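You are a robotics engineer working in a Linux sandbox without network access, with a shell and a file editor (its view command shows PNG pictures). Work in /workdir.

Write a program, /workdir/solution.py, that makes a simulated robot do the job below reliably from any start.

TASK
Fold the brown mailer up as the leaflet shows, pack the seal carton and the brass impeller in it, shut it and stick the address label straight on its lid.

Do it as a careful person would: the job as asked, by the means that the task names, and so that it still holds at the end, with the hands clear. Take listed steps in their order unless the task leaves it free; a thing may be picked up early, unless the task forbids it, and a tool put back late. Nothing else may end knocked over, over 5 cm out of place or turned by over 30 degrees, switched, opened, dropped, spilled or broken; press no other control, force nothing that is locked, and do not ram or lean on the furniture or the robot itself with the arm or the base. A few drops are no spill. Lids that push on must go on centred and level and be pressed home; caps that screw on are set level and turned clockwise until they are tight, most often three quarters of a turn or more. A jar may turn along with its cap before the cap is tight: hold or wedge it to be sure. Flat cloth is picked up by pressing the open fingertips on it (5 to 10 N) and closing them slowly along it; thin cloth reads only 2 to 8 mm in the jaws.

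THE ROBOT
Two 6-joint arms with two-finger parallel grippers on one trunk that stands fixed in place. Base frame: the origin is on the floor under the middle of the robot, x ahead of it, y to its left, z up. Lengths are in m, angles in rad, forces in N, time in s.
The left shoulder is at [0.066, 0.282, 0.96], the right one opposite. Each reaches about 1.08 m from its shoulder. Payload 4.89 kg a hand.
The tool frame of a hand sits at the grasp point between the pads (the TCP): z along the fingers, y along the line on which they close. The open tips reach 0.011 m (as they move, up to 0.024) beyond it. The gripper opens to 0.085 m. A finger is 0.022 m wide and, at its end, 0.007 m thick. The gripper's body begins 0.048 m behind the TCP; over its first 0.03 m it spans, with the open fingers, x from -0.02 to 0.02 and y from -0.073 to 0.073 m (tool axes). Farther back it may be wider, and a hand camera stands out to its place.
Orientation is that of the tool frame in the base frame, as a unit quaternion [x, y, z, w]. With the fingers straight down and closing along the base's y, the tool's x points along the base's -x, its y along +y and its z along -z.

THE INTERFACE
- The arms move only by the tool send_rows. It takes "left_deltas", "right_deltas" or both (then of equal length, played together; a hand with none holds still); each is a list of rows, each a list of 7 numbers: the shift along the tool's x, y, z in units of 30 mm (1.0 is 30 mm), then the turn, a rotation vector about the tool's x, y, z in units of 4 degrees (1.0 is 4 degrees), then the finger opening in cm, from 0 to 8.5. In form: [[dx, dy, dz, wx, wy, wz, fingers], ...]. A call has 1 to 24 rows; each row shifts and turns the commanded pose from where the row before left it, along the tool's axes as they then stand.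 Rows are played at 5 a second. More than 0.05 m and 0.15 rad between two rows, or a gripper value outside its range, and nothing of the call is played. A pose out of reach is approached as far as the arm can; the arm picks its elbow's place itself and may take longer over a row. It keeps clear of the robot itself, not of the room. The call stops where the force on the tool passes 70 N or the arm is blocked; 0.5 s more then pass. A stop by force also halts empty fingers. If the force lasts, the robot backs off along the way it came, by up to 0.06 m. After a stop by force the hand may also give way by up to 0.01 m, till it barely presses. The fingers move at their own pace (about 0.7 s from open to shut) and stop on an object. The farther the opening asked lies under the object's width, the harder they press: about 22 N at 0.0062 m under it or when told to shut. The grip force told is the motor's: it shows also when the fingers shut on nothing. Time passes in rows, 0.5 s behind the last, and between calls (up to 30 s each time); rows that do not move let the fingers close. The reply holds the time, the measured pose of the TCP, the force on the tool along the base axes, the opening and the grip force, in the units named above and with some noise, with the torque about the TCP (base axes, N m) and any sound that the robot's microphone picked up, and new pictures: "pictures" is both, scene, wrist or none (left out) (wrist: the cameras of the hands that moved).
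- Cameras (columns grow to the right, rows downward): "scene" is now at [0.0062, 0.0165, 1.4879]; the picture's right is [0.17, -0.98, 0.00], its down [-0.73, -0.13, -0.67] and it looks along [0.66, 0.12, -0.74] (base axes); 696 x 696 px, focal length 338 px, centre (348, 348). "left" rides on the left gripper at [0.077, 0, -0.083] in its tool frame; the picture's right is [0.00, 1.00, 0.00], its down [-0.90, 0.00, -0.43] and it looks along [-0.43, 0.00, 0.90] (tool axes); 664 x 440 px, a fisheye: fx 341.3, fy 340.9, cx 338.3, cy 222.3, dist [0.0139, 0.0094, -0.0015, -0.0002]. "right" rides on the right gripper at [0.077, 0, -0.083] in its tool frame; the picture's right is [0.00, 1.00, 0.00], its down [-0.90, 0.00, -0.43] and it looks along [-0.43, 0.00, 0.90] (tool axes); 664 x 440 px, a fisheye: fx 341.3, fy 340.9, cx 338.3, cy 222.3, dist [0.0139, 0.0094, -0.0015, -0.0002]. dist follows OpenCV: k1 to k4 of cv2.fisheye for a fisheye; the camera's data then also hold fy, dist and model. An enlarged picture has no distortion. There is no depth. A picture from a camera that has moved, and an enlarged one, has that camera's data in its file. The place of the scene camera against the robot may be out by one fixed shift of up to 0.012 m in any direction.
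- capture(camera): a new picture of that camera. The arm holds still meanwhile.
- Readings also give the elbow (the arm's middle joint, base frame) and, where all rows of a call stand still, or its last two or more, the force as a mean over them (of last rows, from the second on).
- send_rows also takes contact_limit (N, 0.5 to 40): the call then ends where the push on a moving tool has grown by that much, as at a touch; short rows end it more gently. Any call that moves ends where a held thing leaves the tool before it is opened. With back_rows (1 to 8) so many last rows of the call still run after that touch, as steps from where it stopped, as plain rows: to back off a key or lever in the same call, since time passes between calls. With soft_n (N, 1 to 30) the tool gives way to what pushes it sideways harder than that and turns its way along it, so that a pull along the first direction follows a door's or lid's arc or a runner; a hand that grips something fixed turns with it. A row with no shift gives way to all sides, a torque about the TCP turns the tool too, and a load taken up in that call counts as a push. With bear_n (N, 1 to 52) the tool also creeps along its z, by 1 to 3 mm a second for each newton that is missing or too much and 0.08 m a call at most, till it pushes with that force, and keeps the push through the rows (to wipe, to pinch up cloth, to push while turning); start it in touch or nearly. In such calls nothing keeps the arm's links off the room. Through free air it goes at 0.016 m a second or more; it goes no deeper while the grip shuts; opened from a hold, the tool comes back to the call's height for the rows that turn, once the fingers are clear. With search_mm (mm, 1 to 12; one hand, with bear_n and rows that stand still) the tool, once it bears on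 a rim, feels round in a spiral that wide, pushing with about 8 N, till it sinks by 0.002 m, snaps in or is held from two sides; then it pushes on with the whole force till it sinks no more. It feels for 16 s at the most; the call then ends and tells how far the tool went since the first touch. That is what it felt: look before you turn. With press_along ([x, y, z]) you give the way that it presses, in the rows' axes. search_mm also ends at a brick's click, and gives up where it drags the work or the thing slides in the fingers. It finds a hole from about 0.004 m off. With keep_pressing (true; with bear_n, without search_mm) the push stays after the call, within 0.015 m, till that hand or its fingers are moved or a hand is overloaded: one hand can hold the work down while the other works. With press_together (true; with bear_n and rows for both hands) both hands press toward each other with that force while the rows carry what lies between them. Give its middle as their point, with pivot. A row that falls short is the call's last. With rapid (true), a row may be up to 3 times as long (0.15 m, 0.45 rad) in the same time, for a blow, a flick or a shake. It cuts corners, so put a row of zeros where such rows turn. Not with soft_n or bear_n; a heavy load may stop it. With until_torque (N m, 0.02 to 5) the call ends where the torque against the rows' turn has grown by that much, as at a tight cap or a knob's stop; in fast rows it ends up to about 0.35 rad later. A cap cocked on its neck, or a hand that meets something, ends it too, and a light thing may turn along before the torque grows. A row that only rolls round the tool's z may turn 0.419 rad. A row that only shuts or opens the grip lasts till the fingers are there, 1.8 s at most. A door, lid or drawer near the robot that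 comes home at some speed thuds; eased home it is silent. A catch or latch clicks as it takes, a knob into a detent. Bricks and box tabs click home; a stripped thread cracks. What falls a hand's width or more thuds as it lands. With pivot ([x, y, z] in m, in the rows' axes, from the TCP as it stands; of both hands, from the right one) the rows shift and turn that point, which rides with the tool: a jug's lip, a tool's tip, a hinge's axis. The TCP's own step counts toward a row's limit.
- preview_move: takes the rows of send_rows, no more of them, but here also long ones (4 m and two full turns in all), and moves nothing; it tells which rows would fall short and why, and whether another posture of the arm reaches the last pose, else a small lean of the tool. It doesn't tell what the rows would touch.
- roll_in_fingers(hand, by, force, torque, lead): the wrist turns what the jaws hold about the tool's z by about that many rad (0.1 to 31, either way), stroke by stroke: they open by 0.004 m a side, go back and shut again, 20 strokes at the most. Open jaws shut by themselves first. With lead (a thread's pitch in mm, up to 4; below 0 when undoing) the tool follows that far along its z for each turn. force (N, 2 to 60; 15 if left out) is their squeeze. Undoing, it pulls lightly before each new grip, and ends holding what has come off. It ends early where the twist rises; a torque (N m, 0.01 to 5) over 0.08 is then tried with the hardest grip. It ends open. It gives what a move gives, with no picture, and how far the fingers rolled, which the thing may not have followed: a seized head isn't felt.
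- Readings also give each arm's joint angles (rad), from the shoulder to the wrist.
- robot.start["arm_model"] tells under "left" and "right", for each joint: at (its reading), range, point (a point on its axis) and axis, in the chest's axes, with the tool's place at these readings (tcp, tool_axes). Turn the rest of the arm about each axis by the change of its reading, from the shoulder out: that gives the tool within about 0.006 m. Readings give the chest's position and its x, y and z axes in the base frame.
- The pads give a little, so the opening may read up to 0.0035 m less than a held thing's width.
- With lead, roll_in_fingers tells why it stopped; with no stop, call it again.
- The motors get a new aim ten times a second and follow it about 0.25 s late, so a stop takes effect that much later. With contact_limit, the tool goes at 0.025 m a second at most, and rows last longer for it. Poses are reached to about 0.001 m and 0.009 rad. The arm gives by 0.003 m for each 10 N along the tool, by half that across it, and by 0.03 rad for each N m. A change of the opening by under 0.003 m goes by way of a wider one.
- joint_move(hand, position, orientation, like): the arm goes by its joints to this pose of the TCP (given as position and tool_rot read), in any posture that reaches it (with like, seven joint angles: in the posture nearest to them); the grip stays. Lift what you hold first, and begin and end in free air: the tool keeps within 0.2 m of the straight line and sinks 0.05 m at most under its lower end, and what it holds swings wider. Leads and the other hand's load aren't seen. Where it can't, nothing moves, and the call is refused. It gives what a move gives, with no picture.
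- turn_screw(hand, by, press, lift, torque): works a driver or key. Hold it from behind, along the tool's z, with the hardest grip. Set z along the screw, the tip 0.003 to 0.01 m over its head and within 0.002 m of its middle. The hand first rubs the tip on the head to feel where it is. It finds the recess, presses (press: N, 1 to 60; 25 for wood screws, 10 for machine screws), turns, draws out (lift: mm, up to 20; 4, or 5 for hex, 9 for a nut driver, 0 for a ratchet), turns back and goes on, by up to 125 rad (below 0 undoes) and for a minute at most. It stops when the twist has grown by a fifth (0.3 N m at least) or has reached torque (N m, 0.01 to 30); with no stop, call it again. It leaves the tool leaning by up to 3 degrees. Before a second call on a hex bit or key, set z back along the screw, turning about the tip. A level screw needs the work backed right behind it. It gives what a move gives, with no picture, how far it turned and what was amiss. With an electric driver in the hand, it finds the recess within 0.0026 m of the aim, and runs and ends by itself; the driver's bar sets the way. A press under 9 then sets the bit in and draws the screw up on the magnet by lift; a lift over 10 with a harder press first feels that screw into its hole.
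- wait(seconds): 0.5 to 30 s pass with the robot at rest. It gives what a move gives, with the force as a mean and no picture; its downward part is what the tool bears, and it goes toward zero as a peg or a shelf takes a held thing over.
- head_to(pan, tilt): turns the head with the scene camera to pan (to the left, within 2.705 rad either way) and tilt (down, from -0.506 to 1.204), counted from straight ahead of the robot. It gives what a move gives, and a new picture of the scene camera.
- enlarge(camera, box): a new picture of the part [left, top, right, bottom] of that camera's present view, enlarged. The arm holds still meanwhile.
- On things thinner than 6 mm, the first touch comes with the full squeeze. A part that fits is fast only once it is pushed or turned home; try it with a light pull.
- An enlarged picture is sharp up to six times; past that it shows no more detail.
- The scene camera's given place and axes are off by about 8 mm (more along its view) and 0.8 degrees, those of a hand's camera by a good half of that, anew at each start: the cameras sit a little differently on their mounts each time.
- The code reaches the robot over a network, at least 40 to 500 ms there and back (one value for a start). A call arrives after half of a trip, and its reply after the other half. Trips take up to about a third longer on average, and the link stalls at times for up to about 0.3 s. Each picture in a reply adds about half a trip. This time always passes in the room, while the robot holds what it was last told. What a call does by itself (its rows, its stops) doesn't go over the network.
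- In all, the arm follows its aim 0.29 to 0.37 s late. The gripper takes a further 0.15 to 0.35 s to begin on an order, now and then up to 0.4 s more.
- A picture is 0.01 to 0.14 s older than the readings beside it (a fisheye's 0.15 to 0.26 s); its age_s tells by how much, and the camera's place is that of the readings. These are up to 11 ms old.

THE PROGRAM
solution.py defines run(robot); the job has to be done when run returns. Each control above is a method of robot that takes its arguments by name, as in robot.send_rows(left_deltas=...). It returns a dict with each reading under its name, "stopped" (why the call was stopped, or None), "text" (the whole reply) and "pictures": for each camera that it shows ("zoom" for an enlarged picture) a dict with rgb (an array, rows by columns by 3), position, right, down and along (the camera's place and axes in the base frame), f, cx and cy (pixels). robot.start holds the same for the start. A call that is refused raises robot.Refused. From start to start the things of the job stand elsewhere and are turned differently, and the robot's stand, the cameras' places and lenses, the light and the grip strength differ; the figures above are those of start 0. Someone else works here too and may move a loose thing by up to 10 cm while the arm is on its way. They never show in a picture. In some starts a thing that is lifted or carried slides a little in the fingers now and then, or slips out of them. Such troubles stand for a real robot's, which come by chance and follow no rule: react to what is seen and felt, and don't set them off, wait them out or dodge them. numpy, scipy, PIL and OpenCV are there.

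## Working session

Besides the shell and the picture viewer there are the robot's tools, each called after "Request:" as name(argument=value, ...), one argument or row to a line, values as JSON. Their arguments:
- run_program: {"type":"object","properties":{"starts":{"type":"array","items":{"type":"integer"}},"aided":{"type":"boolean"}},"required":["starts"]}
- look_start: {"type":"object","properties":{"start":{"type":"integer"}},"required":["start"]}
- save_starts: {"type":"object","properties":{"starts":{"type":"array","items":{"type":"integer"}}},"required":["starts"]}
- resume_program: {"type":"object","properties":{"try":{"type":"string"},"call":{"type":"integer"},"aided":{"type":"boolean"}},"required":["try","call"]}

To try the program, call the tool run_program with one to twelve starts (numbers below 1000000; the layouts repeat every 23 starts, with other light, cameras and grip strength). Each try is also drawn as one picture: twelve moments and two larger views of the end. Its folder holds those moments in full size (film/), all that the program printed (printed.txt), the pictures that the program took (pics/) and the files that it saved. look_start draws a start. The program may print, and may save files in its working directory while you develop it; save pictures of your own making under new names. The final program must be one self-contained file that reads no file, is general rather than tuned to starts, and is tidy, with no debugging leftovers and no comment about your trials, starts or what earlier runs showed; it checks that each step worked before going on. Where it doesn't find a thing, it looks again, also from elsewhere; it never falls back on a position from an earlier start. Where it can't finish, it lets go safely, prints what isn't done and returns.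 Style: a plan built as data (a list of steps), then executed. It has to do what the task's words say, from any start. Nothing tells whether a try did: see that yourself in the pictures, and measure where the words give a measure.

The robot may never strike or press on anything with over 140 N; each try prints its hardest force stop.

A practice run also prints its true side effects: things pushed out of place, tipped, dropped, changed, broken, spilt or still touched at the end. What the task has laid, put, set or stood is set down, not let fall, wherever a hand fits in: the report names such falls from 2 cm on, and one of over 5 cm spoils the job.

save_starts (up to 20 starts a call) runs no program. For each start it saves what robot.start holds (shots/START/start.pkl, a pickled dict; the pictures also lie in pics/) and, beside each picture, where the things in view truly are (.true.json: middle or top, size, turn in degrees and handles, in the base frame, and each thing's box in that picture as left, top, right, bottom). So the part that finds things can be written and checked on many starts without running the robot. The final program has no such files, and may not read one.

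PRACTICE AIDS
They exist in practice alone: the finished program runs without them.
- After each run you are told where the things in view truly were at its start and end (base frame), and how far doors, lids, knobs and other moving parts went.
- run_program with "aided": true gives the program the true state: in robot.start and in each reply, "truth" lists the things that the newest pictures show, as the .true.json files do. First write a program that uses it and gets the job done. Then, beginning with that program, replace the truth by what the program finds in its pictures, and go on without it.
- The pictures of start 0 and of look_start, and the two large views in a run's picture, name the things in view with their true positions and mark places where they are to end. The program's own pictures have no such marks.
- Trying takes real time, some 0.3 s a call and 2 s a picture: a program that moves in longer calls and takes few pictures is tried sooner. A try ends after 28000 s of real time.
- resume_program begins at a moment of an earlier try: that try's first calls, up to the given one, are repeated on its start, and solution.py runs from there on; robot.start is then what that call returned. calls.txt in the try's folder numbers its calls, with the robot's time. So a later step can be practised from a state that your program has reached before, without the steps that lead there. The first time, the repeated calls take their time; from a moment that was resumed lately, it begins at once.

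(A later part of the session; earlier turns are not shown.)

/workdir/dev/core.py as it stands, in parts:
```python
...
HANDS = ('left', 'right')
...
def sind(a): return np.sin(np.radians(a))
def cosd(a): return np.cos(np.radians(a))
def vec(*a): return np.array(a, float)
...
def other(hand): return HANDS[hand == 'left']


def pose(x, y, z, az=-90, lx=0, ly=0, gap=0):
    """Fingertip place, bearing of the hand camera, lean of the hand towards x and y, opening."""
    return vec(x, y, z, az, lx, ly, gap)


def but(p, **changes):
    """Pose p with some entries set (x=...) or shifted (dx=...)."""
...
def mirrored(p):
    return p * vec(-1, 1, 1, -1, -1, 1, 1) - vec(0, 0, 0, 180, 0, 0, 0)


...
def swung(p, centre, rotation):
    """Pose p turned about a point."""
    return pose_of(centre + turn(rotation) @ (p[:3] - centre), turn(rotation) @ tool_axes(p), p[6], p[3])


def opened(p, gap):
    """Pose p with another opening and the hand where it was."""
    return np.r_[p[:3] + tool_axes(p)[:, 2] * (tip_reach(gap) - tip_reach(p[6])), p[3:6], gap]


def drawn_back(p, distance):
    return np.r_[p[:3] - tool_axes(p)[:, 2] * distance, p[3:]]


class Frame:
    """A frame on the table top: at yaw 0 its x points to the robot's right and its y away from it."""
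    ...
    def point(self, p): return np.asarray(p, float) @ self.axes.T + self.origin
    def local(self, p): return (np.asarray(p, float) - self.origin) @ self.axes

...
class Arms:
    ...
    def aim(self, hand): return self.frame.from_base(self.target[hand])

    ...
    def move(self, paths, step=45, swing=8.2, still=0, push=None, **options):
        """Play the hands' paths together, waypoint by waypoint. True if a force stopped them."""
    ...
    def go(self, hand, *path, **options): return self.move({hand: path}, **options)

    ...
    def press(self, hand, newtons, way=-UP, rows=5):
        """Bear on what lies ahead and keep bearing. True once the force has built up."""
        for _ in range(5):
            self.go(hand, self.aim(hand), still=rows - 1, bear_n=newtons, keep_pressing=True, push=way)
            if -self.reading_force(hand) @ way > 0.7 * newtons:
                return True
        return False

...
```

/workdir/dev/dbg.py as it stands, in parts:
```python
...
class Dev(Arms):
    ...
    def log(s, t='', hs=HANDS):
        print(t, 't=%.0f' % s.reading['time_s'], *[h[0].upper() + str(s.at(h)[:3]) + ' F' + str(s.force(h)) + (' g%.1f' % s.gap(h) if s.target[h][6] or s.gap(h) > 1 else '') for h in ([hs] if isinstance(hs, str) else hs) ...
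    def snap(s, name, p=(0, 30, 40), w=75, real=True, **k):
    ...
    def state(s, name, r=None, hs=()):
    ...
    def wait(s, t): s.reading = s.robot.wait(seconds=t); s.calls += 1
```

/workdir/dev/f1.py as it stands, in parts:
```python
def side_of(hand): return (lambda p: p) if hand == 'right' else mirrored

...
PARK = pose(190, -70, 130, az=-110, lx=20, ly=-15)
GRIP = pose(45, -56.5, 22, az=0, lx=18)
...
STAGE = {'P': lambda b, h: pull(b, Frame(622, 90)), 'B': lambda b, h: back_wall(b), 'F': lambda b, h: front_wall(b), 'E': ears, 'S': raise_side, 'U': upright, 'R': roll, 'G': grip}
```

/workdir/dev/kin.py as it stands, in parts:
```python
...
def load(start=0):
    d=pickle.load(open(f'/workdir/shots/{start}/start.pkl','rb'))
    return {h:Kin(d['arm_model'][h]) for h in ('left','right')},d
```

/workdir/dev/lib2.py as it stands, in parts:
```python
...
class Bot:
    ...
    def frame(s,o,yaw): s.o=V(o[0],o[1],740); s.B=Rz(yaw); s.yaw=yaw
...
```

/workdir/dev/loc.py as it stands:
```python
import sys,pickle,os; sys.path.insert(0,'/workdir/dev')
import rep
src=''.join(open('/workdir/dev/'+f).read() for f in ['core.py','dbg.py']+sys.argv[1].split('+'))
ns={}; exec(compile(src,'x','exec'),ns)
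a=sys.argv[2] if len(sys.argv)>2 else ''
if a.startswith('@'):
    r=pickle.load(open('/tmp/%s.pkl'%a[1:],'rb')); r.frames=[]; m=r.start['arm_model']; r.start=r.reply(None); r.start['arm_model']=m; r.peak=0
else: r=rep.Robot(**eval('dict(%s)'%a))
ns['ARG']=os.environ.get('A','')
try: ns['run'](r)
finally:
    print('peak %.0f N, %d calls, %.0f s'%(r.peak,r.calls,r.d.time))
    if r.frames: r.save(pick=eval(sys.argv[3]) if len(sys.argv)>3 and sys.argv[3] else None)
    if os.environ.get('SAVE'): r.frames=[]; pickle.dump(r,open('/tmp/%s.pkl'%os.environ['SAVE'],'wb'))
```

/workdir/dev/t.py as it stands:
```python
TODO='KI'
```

View /workdir/start0/pics/000_scene.png

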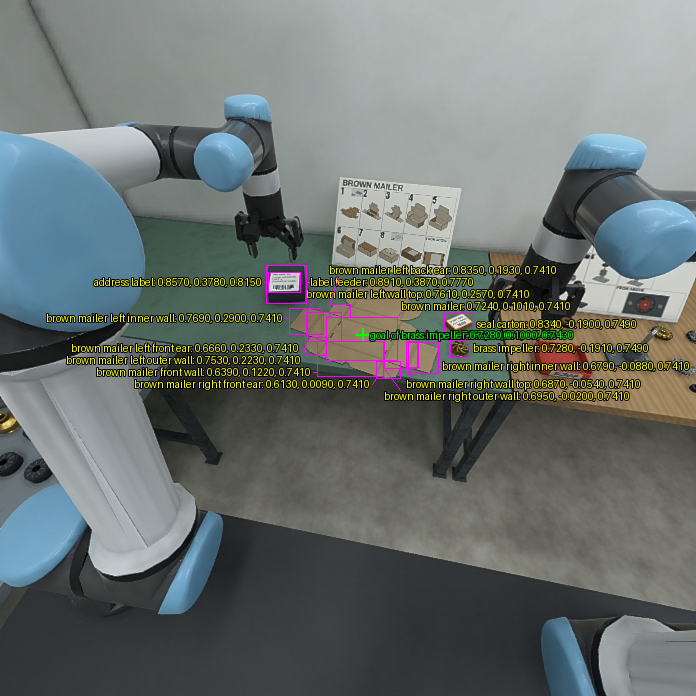

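```bash
cd /workdir/dev; cat > f2.py <<'EOF'

def push_back(b, hand):
    m = side_of(hand); b.go(other(hand), side_of(other(hand))(PARK))
    b.go(hand, m(but(GRIP, dy=60)), step=14); b.frame = Frame(*b.frame.point([0, 60, 0])[:2], b.frame.yaw)
    b.go(hand, m(but(GRIP, gap=24)), still=2); b.go(hand, m(drawn_back(but(GRIP, gap=24), 80)), m(but(PARK, az=-60)), m(PARK)); b.snap('back', w=100)

def item(b, name):
    t = [t for t in b.reading['truth'] if t['name'] == name] or [t for t in b.robot.start['truth'] if t['name'] == name]
    return b.frame.local(1000 * np.array(t[0]['centre'])), t[0]['yaw'] + 90 - b.frame.yaw

def pack(b, hand):
    v = dict(p=(0, 0, 30), az=180, el=50, width=0.35)
    if not b.local: b.reading = b.robot.capture(camera='scene')
    found = {n: item(b, n) for n in ('seal carton', 'brass impeller')}
    for name, width, x, y, az in (('seal carton', 48, -12, 2, -90), ('brass impeller', 52, 21, 2, -55)):
        c, yaw = found[name]; a = (yaw % 180 - 180) if width == 48 else az
        g = pose(c[0], c[1], 6, az=a, gap=width + 24)
        b.go(hand, pose(250, -10, 110), but(g, z=110), but(g, z=40)); b.go(hand, but(g, z=10), step=15, still=1); g = but(g, z=4, gap=width - 9); b.go(hand, g, still=3); b.snap('held', p=c, real=False, el=20, width=0.2); b.state('held', hs=hand)
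        p = pose(x, y, 7, az=az, gap=width - 9)
        b.go(hand, but(g, z=36), but(p, x=max(c[0], 235), z=36), but(p, x=190, z=36), but(p, x=150, z=84), but(p, z=84), step=30, still=2); b.snap('over', real=False, el=10, width=0.3)
        b.go(hand, but(p, z=16), step=15); b.go(hand, but(p, z=3), contact_limit=4); b.state('down', hs=hand)
        p = opened(but(b.aim(hand), dz=1), width + 8); b.go(hand, p, still=2); b.snap('put', **v)
        if width == 48:
            p = but(p, x=-45, z=22, lx=25, gap=60); b.go(hand, p, step=10, still=1); b.snap('nudged', **v)
            p = but(p, x=-20, z=60, lx=10); b.go(hand, p)
        b.go(hand, but(p, z=100))
    b.go(hand, PARK); b.snap('packed', **v); print([item(b, n) for n in found])

HINGE = vec(0, 62, 64)
def on_lid(p, closed=-5): return swung(p, HINGE, [closed, 0, 0])
def both(*P): return {'left': [mirrored(q) for q in P], 'right': list(P)}
def wing_grip(a, gap=0, back=0): return on_lid(swung(drawn_back(pose(106, 62, 124, az=-180, lx=65, gap=gap), back), vec(81.8, 62, 0), [0, 0, -a]))
def tuck_grip(a, gap=0, back=0): return on_lid(swung(drawn_back(pose(52, 62, 203.6, az=TAZ, lx=78, gap=gap), back), vec(0, 62, 173.6), [a, 0, 0]))
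TAZ = -180

def tuck(b, hand):
    v = dict(p=(0, 40, 130), az=-130, el=15, width=0.45); way = pose(230, 20, 170, az=-150, lx=45, gap=45)
    b.move({'left': [mirrored(p) for p in (way, wing_grip(0, 45, 60), wing_grip(0, 45))], 'right': [way, tuck_grip(0, 45, 60), tuck_grip(0, 45)]}); b.snap('ready', **v)
    b.move({'left': [mirrored(wing_grip(0, 14))], 'right': [tuck_grip(0, 14)]}, still=1); b.move({'left': [mirrored(wing_grip(0))], 'right': [tuck_grip(0)]}, still=3); b.state('gripped', hs=HANDS)
    b.go(hand, *[tuck_grip(a) for a in range(16, 129, 16)]); b.wait(5); b.snap('folded', **v); b.log('folded')
    b.go(hand, *[tuck_grip(a) for a in (110, 90, 72)]); b.go(hand, tuck_grip(72, 24), still=2); b.go(hand, tuck_grip(72, 24, 100), wing_grip(0, 45, 70), wing_grip(0, 45)); b.snap('free', real=False, **v)
    b.go(hand, wing_grip(0, 14), still=1); b.go(hand, wing_grip(0), still=3); b.state('gripped', hs=HANDS)

def swing(b, hand):
    v = dict(p=(0, 40, 130), az=180, el=60, width=0.45)
    for h in ('right', 'left'):
        m = side_of(h)
        b.go(h, *[m(wing_grip(a)) for a in range(15, 106, 15)], still=2); b.snap('swung', **v); b.log('swung')
        b.go(h, *[m(wing_grip(a)) for a in (88, 71, 54)])
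    b.move(both(wing_grip(54, 24)), still=2); b.move(both(wing_grip(54, 24, 55))); b.snap('free', **v)

def wing(b, hand):
    v = dict(p=(0, 50, 120), az=180, el=60, width=0.4)
    def die(across, out, behind): return on_lid(pose(81.8 + out, 62 - across / 2 + behind / 2, 120, az=-180, lx=65, gap=across + behind))
    b.move(both(die(24, 70, 16), die(24, 34, 16))); b.snap('ready', real=False, **v)
    b.move(both(die(27, 12, 13), die(30, -4, 10), die(30, -18, 4), die(26, -28, 3)), step=12); b.snap('130', **v)
    b.move(both(die(14, -30, 2.5)), step=15, still=1); b.move(both(die(2.5, -30, 0)), still=4); b.snap('pinched', real=False, **v); b.state('pinched', hs=HANDS)
    b.move(both(die(14, -30, 4), die(28, -26, 6), die(32, -10, 10), die(30, 10, 12), die(30, 60, 12)), step=15); b.snap('free', **v)

def lid_point(lid, r): return HINGE[1:] + r * vec(-sind(lid), cosd(lid))
def straddle(lid, fold, d=32, slack=0, x=15, lean=25):
    "fingertips on the lid and on the tuck, each d from their fold"
    half = 90 - fold / 2; tilt = lid - half
    y, z = lid_point(lid, 109.6) + (d * cosd(half) - slack) * vec(sind(tilt), -cosd(tilt))
    p = pose(x, y, z, az=0, lx=lean, gap=2 * (d * sind(half) + 1.5 / cosd(half)))
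    return swung(p, p[:3], [tilt, 0, 0])

def shut(b, hand):
    v = dict(p=(0, 0, 100), az=-100, el=10, width=0.45); t = pose(100, 0, 70, az=0, lx=22)
    b.move({'left': [mirrored(p) for p in (pose(170, 0, 140, az=-90, lx=35), but(t, z=100), but(t, z=76))], 'right': [pose(200, 20, 190, az=-90, lx=35, gap=60), pose(120, 50, 230, az=0, lx=35, gap=60)]}); b.press('left', 15); b.state('top', hs='left')
    b.go(hand, but(straddle(10, 70, slack=45), gap=64), but(straddle(0, 70, slack=12), gap=64)); b.snap('ready', **v)
    b.go(hand, straddle(10, 75), straddle(20, 85), straddle(32, 96), straddle(45, 106), step=15); b.snap('45', **v); b.log('45')
    b.go(hand, straddle(56, 108), straddle(66, 106), step=10); b.snap('66', **v); b.log('66')
    b.go(hand, straddle(74, 98, 18), step=8); b.state('74', hs=hand)
    b.go(hand, pose(15, -30 - 30, 84, az=0, ly=-10, gap=60), step=8); b.snap('80', **v)
    b.go(hand, pose(15, -30 - 30, 63, az=0, ly=-10, gap=60), contact_limit=10); b.snap('shut', **v); b.log('shut'); b.wait(3)
    b.go(hand, pose(15, -60, 120, az=0, gap=60), PARK); b.wait(3); b.snap('end', **v)
STAGE.update(K=push_back, I=pack, H=swing, W=wing, T=tuck, L=shut)
EOF
time V=1 A=KI SAVE=s4 python3 loc.py f1.py+f2.py+t.py @s3 && cp /tmp/a.png /tmp/b.png && time V=1 A=THW SAVE=s5 python3 loc.py f1.py+f2.py+t.py @s4
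```

```text
  c0 t188 #1 start @[-2. -2.  4.] -1/1 BW=83 FW=90 LBE=90 LFE=90 LIW=89 LOW=89 LWT=89 RBE=90 RFE=90 RIW=89 ROW=89 RWT=89 | 
  c4 t196 #2 back @[1. 0. 1.] 0/0 BW=83 | knuckleR>FW:2 linkR>FW:2 linkR>RIW:4 padR>FW
  c7 t202 #3 held @[1. 0. 1.] 0/0 BW=83 | padR>seal carton padR>top:3
  c7 t202 held @[1. 0. 1.] 0/0 BW=83 R[276.9 160.5   1.5] F[ 0.  -0.4 -0.2] g47.9 | 
  c8 t208 #4 over @[1. 0. 1.] 0/0 BW=83 | padR>seal carton padR>top:3
  c10 t211 down @[1. 0. 1.] 0/0 BW=83 R[-11.8   2.    4.4] F[ 0.2 -0.3  5.6] g47.9 | padR>seal carton
  c11 t212 #5 put @[1. 0. 1.] 0/0 BW=83 | padR>seal carton
  c12 t214 #6 nudged @[1. 0. 1.] 0/0 BW=83 | padR>seal carton
  c17 t222 #7 held @[1. 0. 1.] 0/0 BW=83 | padR>brass impeller padR>seal carton padR>top:2
  c17 t222 held @[1. 0. 1.] 0/0 BW=83 R[280.5  54.4   1.3] F[-0.1 -0.2 -1.1] g51.9 | 
  c18 t227 #8 over @[1. 0. 1.] 0/0 BW=83 | padR>brass impeller padR>top:3
  c20 t230 down @[1. 0. 1.] 0/0 BW=83 R[21.1  2.   3.7] F[-0.1  0.1  2.3] g51.9 | padR>brass impeller padR>seal carton:3
  c21 t231 #9 put @[1. 0. 1.] 0/0 BW=83 | couplerR>RIW:4 padR>brass impeller padR>seal carton
  c23 t235 #10 packed @[1. 0. 1.] 0/0 BW=83 | couplerR>RIW:4 padR>brass impeller:4 padR>seal carton:1
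[(array([-42.7,   1.7,  12.5]), np.float64(88.88013290224363)), (array([21. ,  2.1, 12. ]), np.float64(91.25783488017134))]
peak 9 N, 95 calls, 235 s
  c0 t235 #1 start @[ 1. 58.  1.] -1/0 BW=83 FW=88 LBE=89 LFE=90 LIW=89 LOW=89 LWT=89 RBE=89 RFE=90 RIW=89 ROW=89 RWT=89 | 
  c1 t238 #2 ready @[0. 0. 1.] -0/0 BW=83 | 
  c3 t241 gripped @[-0. -1.  1.] 0/0 BW=84 L[-105.    67.2  123.3] F[-0.3  0.2  0.1] g2.8 R[ 51.   74.2 202.8] F[0.9 0.1 0. ] g2.8 | knuckleL>LLW:2 linkL>LLW:4 padL>LLW padR>TF
  ARM LOW right 0.761
  c5 t250 #3 folded @[-0. -1.  1.] 0/0 BW=84 RLW=-13 TF=127 | couplerR>RLW knuckleL>LLW:2 knuckleR>RLW:5 linkL>LLW:4 padL>LLW padR>TF
folded t=250 L[-105.    67.1  123.3] F[-0.8 -0.4 -0. ] g2.9 R[ 51.   46.5 157.2] F[1.1 0.3 2.5] g2.7 
  ARM LOW right 0.729
  c8 t257 #4 free @[ 0. -1.  1.] 0/0 BW=84 TF=73 | couplerR>RLW knuckleL>LLW:2 linkL>LLW:4 padL>LLW padR>TF
  c10 t260 gripped @[ 1. -1.  1.] 0/0 BW=84 TF=72 L[-104.1   67.2  123.3] F[ 3.2 -0.1  0.6] g2.8 R[105.   67.2 123.2] F[-3.7 -0.2  0.1] g2.8 | knuckleL>LLW:2 knuckleR>RLW:2 linkL>LLW:4 linkR>RLW:4 padL>LLW padR>RLW
  REACH right [ 0.7 -0.   0.9] [0.3 0.8 1.9 3.7 1.4 3. ] 0.011
  c11 t264 #5 swung @[-1. -2.  2.] -1/0 BW=84 FW=87 RLW=104 TF=72 | knuckleL>LLW:2 knuckleR>RLW:2 linkL>LLW:4 linkR>RLW:4 padL>LLW padR>RLW
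swung t=264 L[-104.5   67.1  123.3] F[ 2.1 -0.1  0.4] g2.8 R[ 76.3  43.  125. ] F[-0.7 -0.1  0.1] g2.8 
  REACH right [0.7 0.  0.9] [0.6 0.9 1.6 3.4 2.2 3. ] 0.167
  REACH left [0.7 0.2 0.9] [0.1 0.7 2.1 3.9 1.4 3. ] 0.004
  c13 t270 #6 swung @[ 0. -3.  2.] -0/0 BW=84 FW=87 LLW=105 RLW=54 TF=72 | knuckleL>LLW:2 knuckleR>RLW:2 linkL>LLW:4 linkR>RLW:4 padL>LLW padR>RLW
swung t=270 L[-75.6  43.  125.2] F[1.1 0.4 1.1] g2.8 R[ 95.6  46.9 125. ] F[-1.7  0.  -2.2] g2.8 
  REACH left [0.7 0.2 0.9] [0.3 0.7 2.  3.7 2.  3. ] 0.098
  c16 t276 #7 free @[ 0. -3.  1.] -0/0 BW=84 FW=87 LLW=54 RLW=54 TF=72 | knuckleL>LLW:2 knuckleR>RLW:2 linkL>LLW:4 linkR>RLW:4 padL>LLW padR>RLW
  c17 t278 #8 ready @[ 0. -3.  1.] -0/0 BW=84 FW=87 LLW=54 RLW=54 TF=72 | 
  c18 t280 #9 130 @[-0. -2.  1.] 0/0 BW=83 FW=87 LLW=142 RLW=141 TF=72 | knuckleL>LLW:2 knuckleL>lid:2 knuckleR>RLW:3 knuckleR>lid:2 linkL>LLW:4 linkL>lid:3 linkR>RLW:5 linkR>lid:4 padL>LLW padL>lid padR>RLW padR>lid
  c20 t283 #10 pinched @[ 0. -3.  2.] 0/0 BW=84 FW=86 LLW=178 RLW=179 TF=72 | knuckleL>LLW:2 knuckleL>lid:2 knuckleR>RLW:2 knuckleR>lid:2 linkL>LLW:3 linkL>lid:2 linkR>RLW:3 linkR>lid:3 padL>LLW padL>lid padR>RLW padR>lid
  c20 t283 pinched @[ 0. -3.  2.] 0/0 BW=84 FW=86 LLW=178 RLW=179 TF=72 L[-51.   65.  119.4] F[-1.   0.4 -0.7] g3.9 R[ 51.   65.5 119.4] F[ 1.3 -0.7 -0.5] g3.8 | 
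  c21 t286 #11 free @[ 0. -2.  1.] 0/0 BW=83 FW=86 LLW=108 RLW=108 TF=72 | knuckleL>LLW:1 knuckleL>lid:1 knuckleR>RLW:1 knuckleR>lid:1 linkL>LLW:2 linkL>lid:2 linkR>RLW:2 linkR>lid:2 padL>LLW padL>lid padR>RLW padR>lid
peak 7 N, 115 calls, 286 s
real	0m10.711s
user	0m10.472s
sys	0m0.207s

real	0m29.971s
user	0m29.880s
sys	0m0.151s
```

View /tmp/a.png

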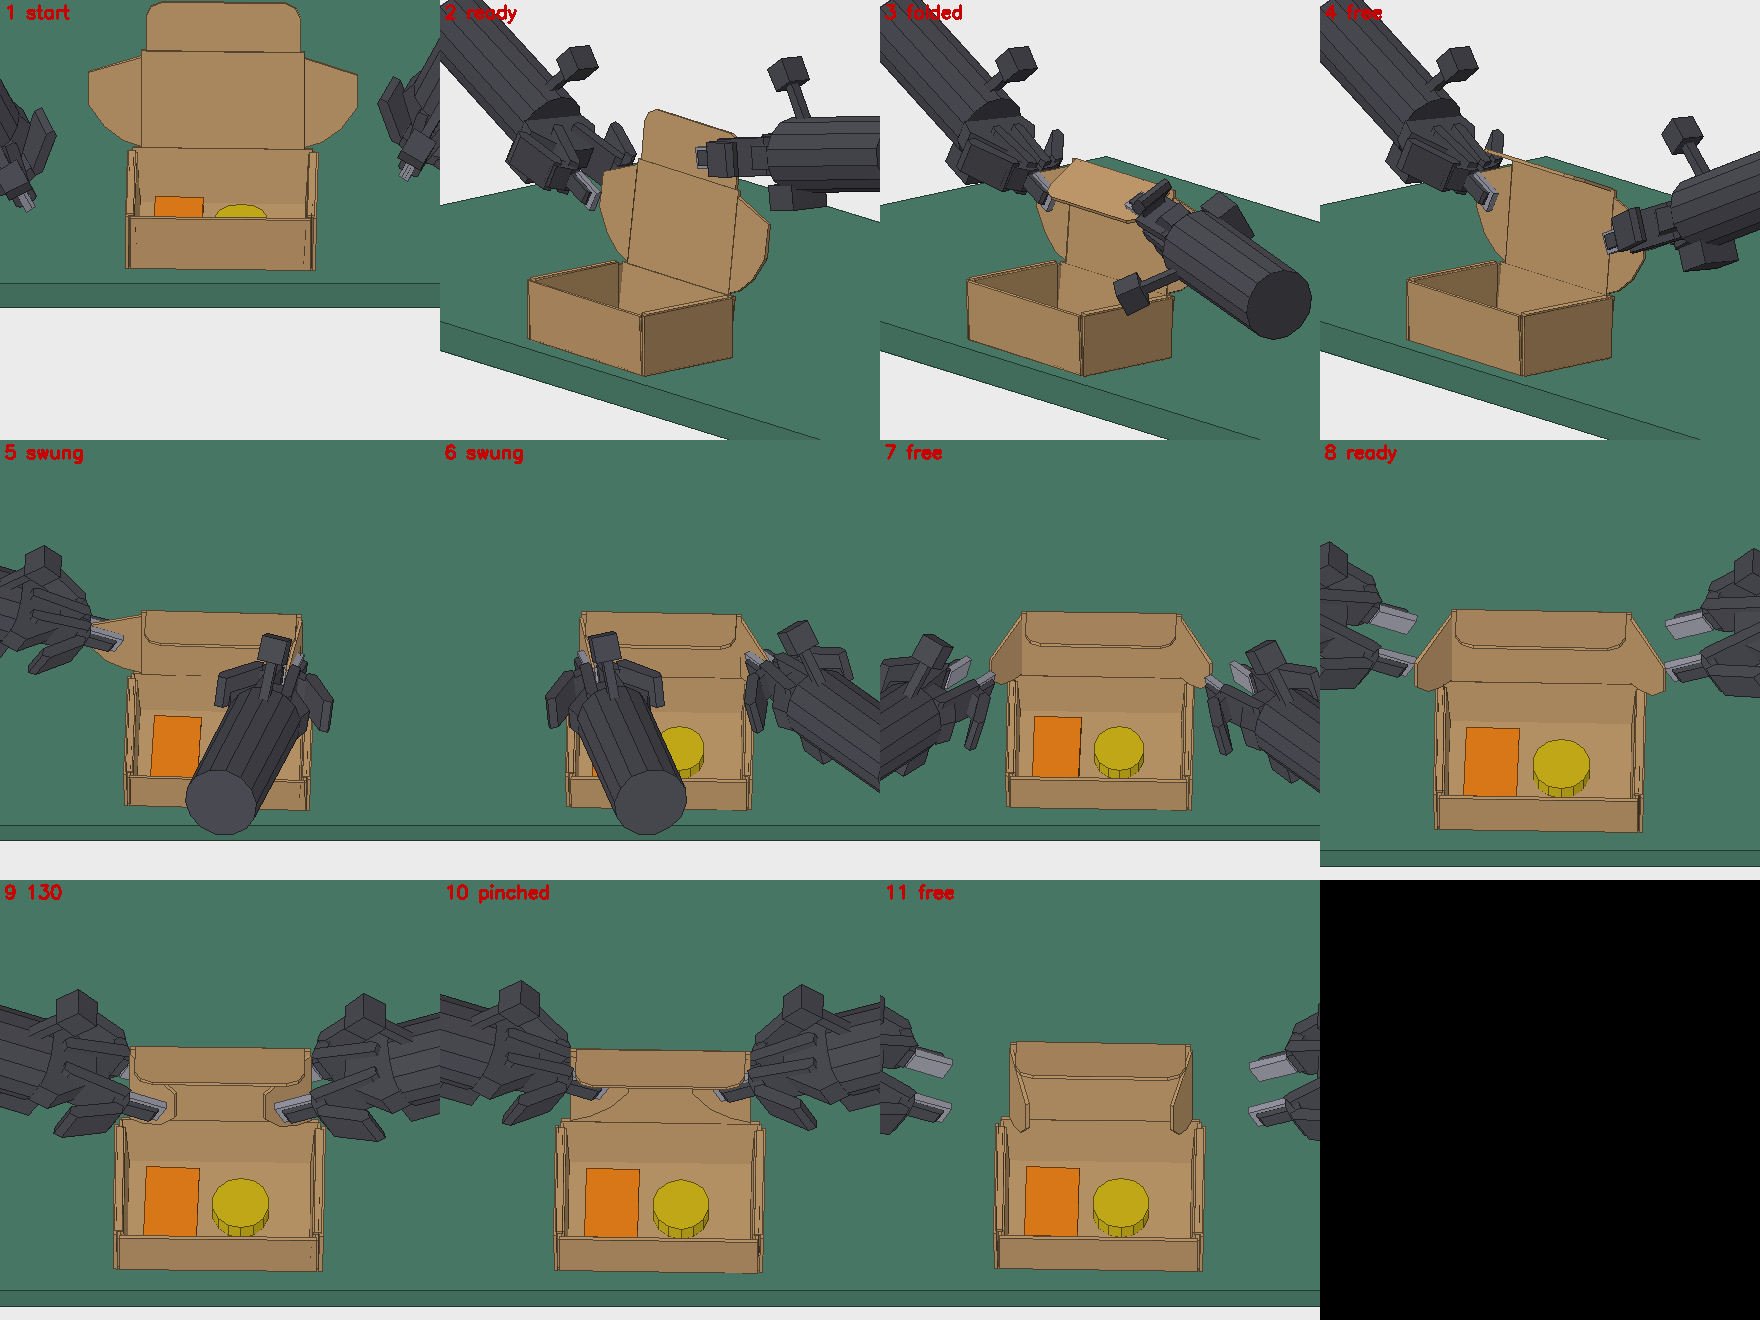

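```bash
cd /workdir/dev; cat kin.py; python3 - <<'EOF'
import pickle
s=pickle.load(open('/workdir/shots/0/start.pkl','rb'))
for h in ('left','right'):
    m=s['arm_model'][h]
    print(h, m if not isinstance(m,dict) else {k:v for k,v in m.items()})
print([k for k in s])
EOF
```

```text
import numpy as np, pickle
from scipy.spatial.transform import Rotation as Rot
def rv(v):
    t=np.linalg.norm(v)
    if t<1e-12: return np.eye(3)
    k=np.array(v)/t; K=np.array([[0,-k[2],k[1]],[k[2],0,-k[0]],[-k[1],k[0],0]])
    return np.eye(3)+np.sin(t)*K+(1-np.cos(t))*K@K
def logr(R): return Rot.from_matrix(R).as_rotvec()
class Kin:
    def __init__(s,m,chest=(0,0,0.96)):
        I=[0,1,3,4,5,6]
        s.at=np.array(m['at'])[I]; s.rng=np.array(m['range'])[I]; s.pt=np.array(m['point'])[I]+chest
        s.ax=np.array(m['axis'])[I]; s.ax/=np.linalg.norm(s.ax,axis=1)[:,None]
        s.tcp=np.array(m['tcp'])+chest; s.R0=Rot.from_matrix(np.array(m['tool_axes']).T).as_matrix(); s.q=s.at.copy()
    def fk(s,q):
        R=np.eye(3); t=np.zeros(3); P=[];A=[]
        for i in range(6):
            P.append(R@s.pt[i]+t); A.append(R@s.ax[i])
            Ri=rv(s.ax[i]*(q[i]-s.at[i])); t=t+R@(s.pt[i]-Ri@s.pt[i]); R=R@Ri
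        return R@s.tcp+t,R@s.R0,np.array(P),np.array(A)
    def ik(s,p,R,q=None,it=40):
        q=(s.q if q is None else q).copy()
        for _ in range(it):
            pp,RR,P,A=s.fk(q); e=np.r_[p-pp,0.3*logr(R@RR.T)]
            if np.linalg.norm(e)<2e-5: break
            J=np.r_[np.cross(A,pp-P).T,0.3*A.T]
            dq=J.T@np.linalg.solve(J@J.T+1e-4*np.eye(6),e); dq*=min(1,0.3/max(1e-9,np.abs(dq).max()))
            q=np.clip(q+dq,s.rng[:,0],s.rng[:,1])
        return q,np.linalg.norm(e)
    def caps(s,q):
        "capsules of forearm, wrists and the tool's barrel"
        p,R,P,A=s.fk(q); z=R[:,2]; W=P[5]-z*0.1
        n=P[4]-P[3]; n/=np.linalg.norm(n); a=W-P[4]; a/=np.linalg.norm(a); cam=p+R@[0.083,0,-0.101]
        return [(P[2],P[3],0.04),(P[3]-n*0.02,P[3]+n*0.12,0.04),(P[4]-a*0.01,P[4]+a*0.11,0.04),(W-z*0.02,W+z*0.06,0.04),(W,p-z*0.125,0.04),(p-z*0.103,cam,0.018),(p-z*0.064-R[:,1]*0.052,p-z*0.064+R[:,1]*0.052,0.02)]
def segd(a,b,c,d):
    t=np.linspace(0,1,15)[:,None]; X=a+t*(b-a); v=d-c; u=np.clip((X-c)@v/(v@v),0,1)[:,None]
    return np.linalg.norm(X-c-u*v,axis=1).min()
def load(start=0):
    d=pickle.load(open(f'/workdir/shots/{start}/start.pkl','rb'))
    return {h:Kin(d['arm_model'][h]) for h in ('left','right')},d
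left {'at': [-0.04136, 0.26058, 0.0, 1.51739, 1.77832, 1.5708, -0.04189], 'range': [[-2.96706, 2.96706], [-1.65806, 1.95477], [0.0, 0.0], [0.03491, 2.86234], [-1.15192, 4.76475], [-2.96706, 2.96706], [-3.05433, 3.05433]], 'point': [[0.06, 0.42, 0.0], [0.0657, 0.2821, 0.0], [0.0657, 0.2821, 0.0], [0.1697, 0.4175, 0.4106], [0.553, 0.4334, 0.33], [0.5583, 0.3065, 0.33], [0.6582, 0.3106, 0.23]], 'axis': [[0.0, 0.0, -1.0], [-0.0413, 0.9991, 0.0], [0.0, 0.0, 0.0], [-0.0413, 0.9991, 0.0], [0.0413, -0.9991, 0.0], [0.9991, 0.0413, 0.0001], [-0.0001, 0.0, 1.0]], 'slides': [False, False, False, False, False, False, False], 'tcp': [0.6582, 0.3106, 0.0879], 'tool_axes': [[-1.0, 0.0007, -0.0001], [0.0007, 1.0, 0.0], [0.0001, 0.0, -1.0]]}
right {'at': [0.15307, 0.00454, 0.0, 1.78844, 1.79298, 1.57045, 0.15359], 'range': [[-2.96706, 2.96706], [-1.65806, 1.95477], [0.0, 0.0], [0.03491, 2.86234], [-1.15192, 4.76475], [-2.96706, 2.96706], [-3.05433, 3.05433]], 'point': [[0.06, -0.42, 0.0], [0.039, -0.2836, 0.0], [0.039, -0.2836, 0.0], [0.0608, -0.4128, 0.425], [0.4387, -0.3545, 0.3387], [0.4193, -0.2289, 0.3387], [0.5182, -0.2137, 0.2387]], 'axis': [[0.0, 0.0, 1.0], [-0.1526, 0.9883, 0.0], [0.0, 0.0, 0.0], [-0.1526, 0.9883, 0.0], [0.1526, -0.9883, 0.0], [-0.9883, -0.1526, -0.0002], [0.0002, 0.0003, -1.0]], 'slides': [False, False, False, False, False, False, False], 'tcp': [0.5182, -0.2136, 0.0966], 'tool_axes': [[-1.0, 0.0005, -0.0002], [0.0005, 1.0, 0.0003], [0.0002, 0.0003, -1.0]]}
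['stopped', 'text', 'time_s', 'left_position', 'left_tool_rot', 'left_contact_force', 'left_moment', 'left_finger_gap', 'left_gripper_force', 'left_joint angles', 'left_elbow', 'right_position', 'right_tool_rot', 'right_contact_force', 'right_moment', 'right_finger_gap', 'right_gripper_force', 'right_joint angles', 'right_elbow', 'chest position', 'chest axes', 'head pan, tilt', 'pictures', 'arm_model']
```

```bash
cd /workdir/dev; python3 - <<'EOF'
s=open('f2.py').read()
a=s.index('def wing_grip'); b_=s.index('def swing')
s=s[:a]+'''def wing_grip(a, gap=0, back=0): return on_lid(swung(drawn_back(pose(108, 62, 108, az=-180, lx=50, gap=gap), back), vec(81.8, 62, 0), [0, 0, -a]))
def tuck_grip(a, gap=0, back=0): return on_lid(swung(drawn_back(pose(36, 62, 196, az=TAZ, lx=45, gap=gap), back), vec(0, 62, 173.6), [a, 0, 0]))
TAZ = -180

def tuck(b, hand):
    v = dict(p=(0, 40, 130), az=-130, el=15, width=0.45); way = pose(230, 20, 190, az=-150, lx=40, gap=45)
    b.move({'left': [mirrored(p) for p in (way, wing_grip(0, 45, 70), wing_grip(0, 45))], 'right': [but(way, z=230), tuck_grip(0, 45, 70), tuck_grip(0, 45)]}); b.snap('ready', real=False, **v)
    b.move({'left': [mirrored(wing_grip(0, 14))], 'right': [tuck_grip(0, 14)]}, still=1); b.move({'left': [mirrored(wing_grip(0))], 'right': [tuck_grip(0)]}, still=3); b.state('gripped', hs=HANDS)
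    b.go(hand, *[tuck_grip(a) for a in np.linspace(0, 96, 7)[1:]], still=3); b.snap('folded', **v); b.log('folded')
    b.go(hand, *[tuck_grip(a) for a in (80, 65, 50)]); b.go(hand, tuck_grip(50, 24), still=2); b.go(hand, tuck_grip(50, 24, 65)); b.snap('free', real=False, **v)
    def die(across, up, behind): return on_lid(pose(30, 62 - across / 2 + behind / 2, 173.6 + up, az=TAZ, lx=45, gap=across + behind))
    b.go(hand, but(die(24, 62, 16), dx=45), die(24, 45, 16), die(27, 16, 13), die(30, 0, 10), die(30, -12, 4), die(26, -20, 3), step=15); b.snap('130', **v)
    b.go(hand, die(14, -20, 2.5), still=1); b.go(hand, die(2.5, -20, 0), still=4); b.state('pinched', hs=HANDS); b.wait(2); b.snap('pinched', real=False, **v)
    b.go(hand, die(14, -20, 4), die(28, -18, 6), die(32, -2, 10), die(32, 15, 12), step=15); b.go(hand, but(die(32, 15, 12), x=140), wing_grip(0, 45, 60), wing_grip(0, 45)); b.snap('free', **v)
    b.go(hand, wing_grip(0, 14), still=1); b.go(hand, wing_grip(0), still=3); b.state('gripped', hs=HANDS)

'''+s[b_:]
s=s.replace("b.move(both(die(2.5, -30, 0)), still=4)","b.move(both(die(PG - 1.5, -30, 1.5)), still=4)").replace("TAZ = -180","TAZ = -180; PG = 9")
s=s.replace("x=-45, z=22, lx=25","x=-41, z=21, lx=22").replace("52, 21, 2, -55","52, 23, 2, -52")
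s=s.replace("b.go(hand, but(straddle(10, 70, slack=45), gap=64), but(straddle(0, 70, slack=12), gap=64))","b.go(hand, but(straddle(5, 100, slack=50), gap=64), but(straddle(0, 100, slack=6), gap=64))").replace("straddle(10, 75), straddle(20, 85), straddle(32, 96), straddle(45, 106)","straddle(10, 100), straddle(20, 100), straddle(32, 102), straddle(45, 106)")
open('f2.py','w').write(s)
EOF
V=1 A=KI SAVE=s4 python3 loc.py f1.py+f2.py+t.py @s3 | tail -3;  V=1 A=THW SAVE=s5 python3 loc.py f1.py+f2.py+t.py @s4; cp /tmp/a.png /tmp/b.png; V=1 A=L SAVE=s6 python3 loc.py f1.py+f2.py+t.py @s5
```

```text
  c23 t234 #10 packed @[1. 0. 1.] 0/0 BW=83 | couplerR>RIW:4 padR>brass impeller:4 padR>seal carton:1
[(array([-39.2,   1.3,  12.5]), np.float64(87.54674907723874)), (array([23. ,  2.1, 12. ]), np.float64(91.257857741665))]
peak 9 N, 95 calls, 235 s
  c0 t235 #1 start @[ 1. 58.  1.] -1/0 BW=83 FW=88 LBE=89 LFE=90 LIW=89 LOW=89 LWT=89 RBE=89 RFE=90 RIW=89 ROW=89 RWT=89 | 
  c1 t238 #2 ready @[ 0. -0.  1.] -0/0 BW=83 | 
  c3 t241 gripped @[-0. -1.  1.] 0/0 BW=84 L[-107.1   65.7  107.1] F[-0.8  0.2  0.2] g2.8 R[ 35.2  73.4 194.6] F[1.1 0.2 0.2] g2.8 | knuckleL>LLW:1 knuckleR>TF:1 linkL>LLW:2 linkR>TF:2 padL>LLW padR>TF
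  ARM LOW right 0.768
  c4 t244 #3 folded @[-0. -1.  1.] 0/0 BW=84 TF=96 | knuckleL>LLW:2 knuckleR>TF:2 linkL>LLW:2 linkR>TF:2 padL>LLW padR>TF
folded t=244 L[-107.    65.7  107. ] F[-0.5 -0.6  0.4] g2.8 R[ 35.3  49.4 172.8] F[1.4 1.7 5.1] g2.8 
  c7 t249 #4 free @[-0. -1.  1.] -0/0 BW=84 TF=50 | knuckleL>LLW:2 knuckleR>TF:2 linkL>LLW:2 linkR>TF:2 padL>LLW padR>TF
  c8 t253 #5 130 @[-0. -1.  1.] -0/0 BW=84 TF=134 | knuckleL>LLW:2 knuckleR>TF:3 knuckleR>lid:2 linkL>LLW:2 linkR>TF:3 linkR>lid:2 padL>LLW padR>TF padR>lid
  c10 t256 pinched @[-2. -4.  1.] -1/0 BW=83 TF=176 L[-107.4   65.8  107. ] F[-1.5  1.  -0.2] g2.9 R[ 31.4  66.7 155.5] F[ 1.4 -1.4  1.8] g5.1 | knuckleL>LLW:2 knuckleR>TF:2 knuckleR>lid:2 linkL>LLW:2 linkR>TF:3 linkR>lid:2 padL>LLW padR>TF padR>lid
  c11 t258 #6 pinched @[-2. -4.  1.] -1/0 BW=83 TF=176 | knuckleL>LLW:2 knuckleR>TF:3 knuckleR>lid:3 linkL>LLW:2 linkR>TF:3 linkR>lid:3 padL>LLW padR>TF padR>lid
  c13 t262 #7 free @[-1. -4.  1.] -1/0 BW=83 FW=87 TF=107 | knuckleL>LLW:2 knuckleR>TF:3 knuckleR>lid:3 linkL>LLW:2 linkR>TF:3 linkR>lid:3 padL>LLW padR>TF padR>lid
  c15 t265 gripped @[ 0. -3.  1.] -0/0 BW=83 FW=87 TF=107 L[-106.3   65.8  106.9] F[2.6 0.1 0.3] g2.8 R[107.   65.6 107.3] F[-4.2 -0.5  1. ] g2.8 | knuckleL>LLW:2 knuckleR>RLW:2 linkL>LLW:2 linkR>RLW:2 padL>LLW padR>RLW
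  REACH right [ 0.7 -0.   0.9] [0.4 0.7 1.8 3.3 1.6 3. ] 0.036
  c16 t269 #8 swung @[-1. -3.  1.] -1/0 BW=83 FW=87 RLW=104 TF=95 | couplerR>TF knuckleL>LLW:2 knuckleR>RLW:2 knuckleR>TF:5 linkL>LLW:2 linkR>RLW:2 linkR>TF padL>LLW padR>RLW
swung t=269 L[-106.5   65.8  107. ] F[1.8 0.4 0.7] g2.8 R[ 75.7  39.5 109.4] F[-1.1 -1.   0.5] g2.9 
  REACH right [0.7 0.  0.9] [0.6 0.8 1.6 3.  2.1 3. ] 0.201
  REACH left [0.7 0.2 0.9] [0.2 0.6 2.  3.4 1.6 3. ] 0.033
  c18 t275 #9 swung @[ 1. -4.  2.] 0/0 BW=83 FW=87 LLW=104 RLW=54 TF=95 | couplerL>TF couplerR>TF knuckleL>LLW:2 knuckleR>RLW:2 linkL>LLW:2 linkL>TF:4 linkR>RLW:2 linkR>TF:3 padL>LLW padR>RLW
swung t=275 L[-75.1  39.5 109.2] F[ 0.7 -0.8 -0.1] g2.9 R[ 97.   44.  109.2] F[-0.8  0.9 -0.8] g2.8 
  REACH left [0.7 0.2 0.9] [0.3 0.6 1.9 3.3 1.9 3. ] 0.120
  c21 t280 #10 free @[ 0. -4.  1.] 0/0 BW=83 FW=86 LLW=54 RLW=54 TF=95 | couplerL>TF knuckleL>LLW:2 knuckleR>RLW:2 linkL>LLW:2 linkL>TF:4 linkR>RLW:2 padL>LLW padR>RLW
  c22 t283 #11 ready @[ 0. -4.  1.] 0/0 BW=83 FW=86 LLW=54 RLW=54 TF=95 | 
  c23 t285 #12 130 @[ 0. -2.  1.] 0/0 BW=83 FW=86 LLW=142 RLW=142 TF=95 | knuckleL>LLW:2 knuckleL>lid:2 knuckleR>RLW:3 knuckleR>lid:2 linkL>LLW:4 linkL>lid:3 linkR>RLW:4 linkR>lid:4 padL>LLW padL>lid padR>RLW padR>lid
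  c25 t288 #13 pinched @[ 0. -4.  1.] 0/0 BW=83 FW=86 LLW=168 RLW=169 TF=95 | knuckleL>LLW:2 knuckleL>lid:2 knuckleR>RLW:2 knuckleR>lid:2 linkL>LLW:3 linkL>lid:2 linkR>RLW:3 linkR>lid:2 padL>LLW padL>lid padR>RLW padR>lid
  c25 t288 pinched @[ 0. -4.  1.] 0/0 BW=83 FW=86 LLW=168 RLW=169 TF=95 L[-51.   63.1 119.4] F[-1.2 -0.1 -0.2] g10.3 R[ 50.9  63.8 119.4] F[ 1.3 -0.4 -0.2] g10.2 | 
  c26 t291 #14 free @[ 0. -2.  1.] 0/0 BW=83 FW=86 LLW=101 RLW=102 TF=95 | knuckleL>LLW:1 knuckleL>lid:1 knuckleR>RLW:1 knuckleR>lid:1 linkL>LLW:2 linkL>lid:2 linkR>RLW:2 linkR>lid:2 padL>LLW padL>lid padR>RLW padR>lid
peak 10 N, 120 calls, 291 s
  c0 t291 #1 start @[ 1. 56.  1.] -1/0 BW=83 FW=86 LBE=89 LFE=90 LIW=89 LLW=101 LOW=89 LWT=89 RBE=89 RFE=90 RIW=89 RLW=102 ROW=89 RWT=89 TF=95 | 
  c4 t301 top @[-0. -0.  1.] -0/0 BW=83 FW=86 LLW=101 RLW=101 TF=95 L[-100.2    0.    63.3] F[ 0.7  0.  17.4] | padL>LIW:3 padL>LOW:1 padL>LWT
  REACH right [0.8 0.1 0.9] [ 0.3  1.4  0.   0.7  1.  -1.3] 0.143
  c5 t303 #2 ready @[-0. -0.  1.] -0/0 BW=83 FW=86 LLW=101 RLW=101 TF=95 | padL>LOW:1 padL>LWT padR>TF:3 padR>lid
  c6 t305 #3 45 @[0. 0. 1.] 0/0 FW=83 LLW=101 Lid=44 RLW=101 TF=115 | padL>LOW:1 padL>LWT padR>TF padR>lid
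45 t=305 L[-100.4    0.    63.1] F[-0.6  0.1 16.6] R[ 14.7 -13.4 116.6] F[ 0.  -4.   3.8] g43.6 
  c7 t307 #4 66 @[0. 0. 1.] 0/0 FW=83 LLW=101 Lid=67 RLW=101 TF=115 | padL>LOW:1 padL>LWT padR>TF padR>lid
66 t=307 L[-100.5    0.    63.1] F[-0.9  0.2 16.4] R[ 14.9 -27.   86.5] F[-0.  -2.1  3.7] g43.7 
  c8 t308 74 @[0. 0. 1.] 0/0 FW=83 LLW=101 Lid=74 RLW=101 TF=115 R[ 14.3 -36.2  82.2] F[0.1 1.6 2. ] g31.3 | padL>LOW:1 padL>LWT padR>TF padR>lid
  c9 t310 #5 80 @[ 2. -5.  1.] -3/0 FW=82 LLW=101 Lid=74 RLW=101 TF=107 | padL>LOW:1 padL>LWT padR>FW padR>TF padR>lid
  c10 t311 #6 shut @[ 2. -5.  1.] -3/0 FW=82 LLW=101 Lid=88 RLW=101 TF=107 | padL>LOW:1 padL>LWT padR>lid
shut t=311 L[-100.2   -0.3   62.4] F[ 0.1 -1.3 14.1] R[ 14.7 -61.   62.7] F[-0.1 -1.1  1.9] g60.1 
  c13 t321 #7 end @[ 2. -5.  1.] -3/0 FW=83 LLW=100 Lid=52 RLW=101 TF=106 | padL>LOW:1 padL>LWT padR>TF padR>lid
peak 17 N, 131 calls, 321 s
```

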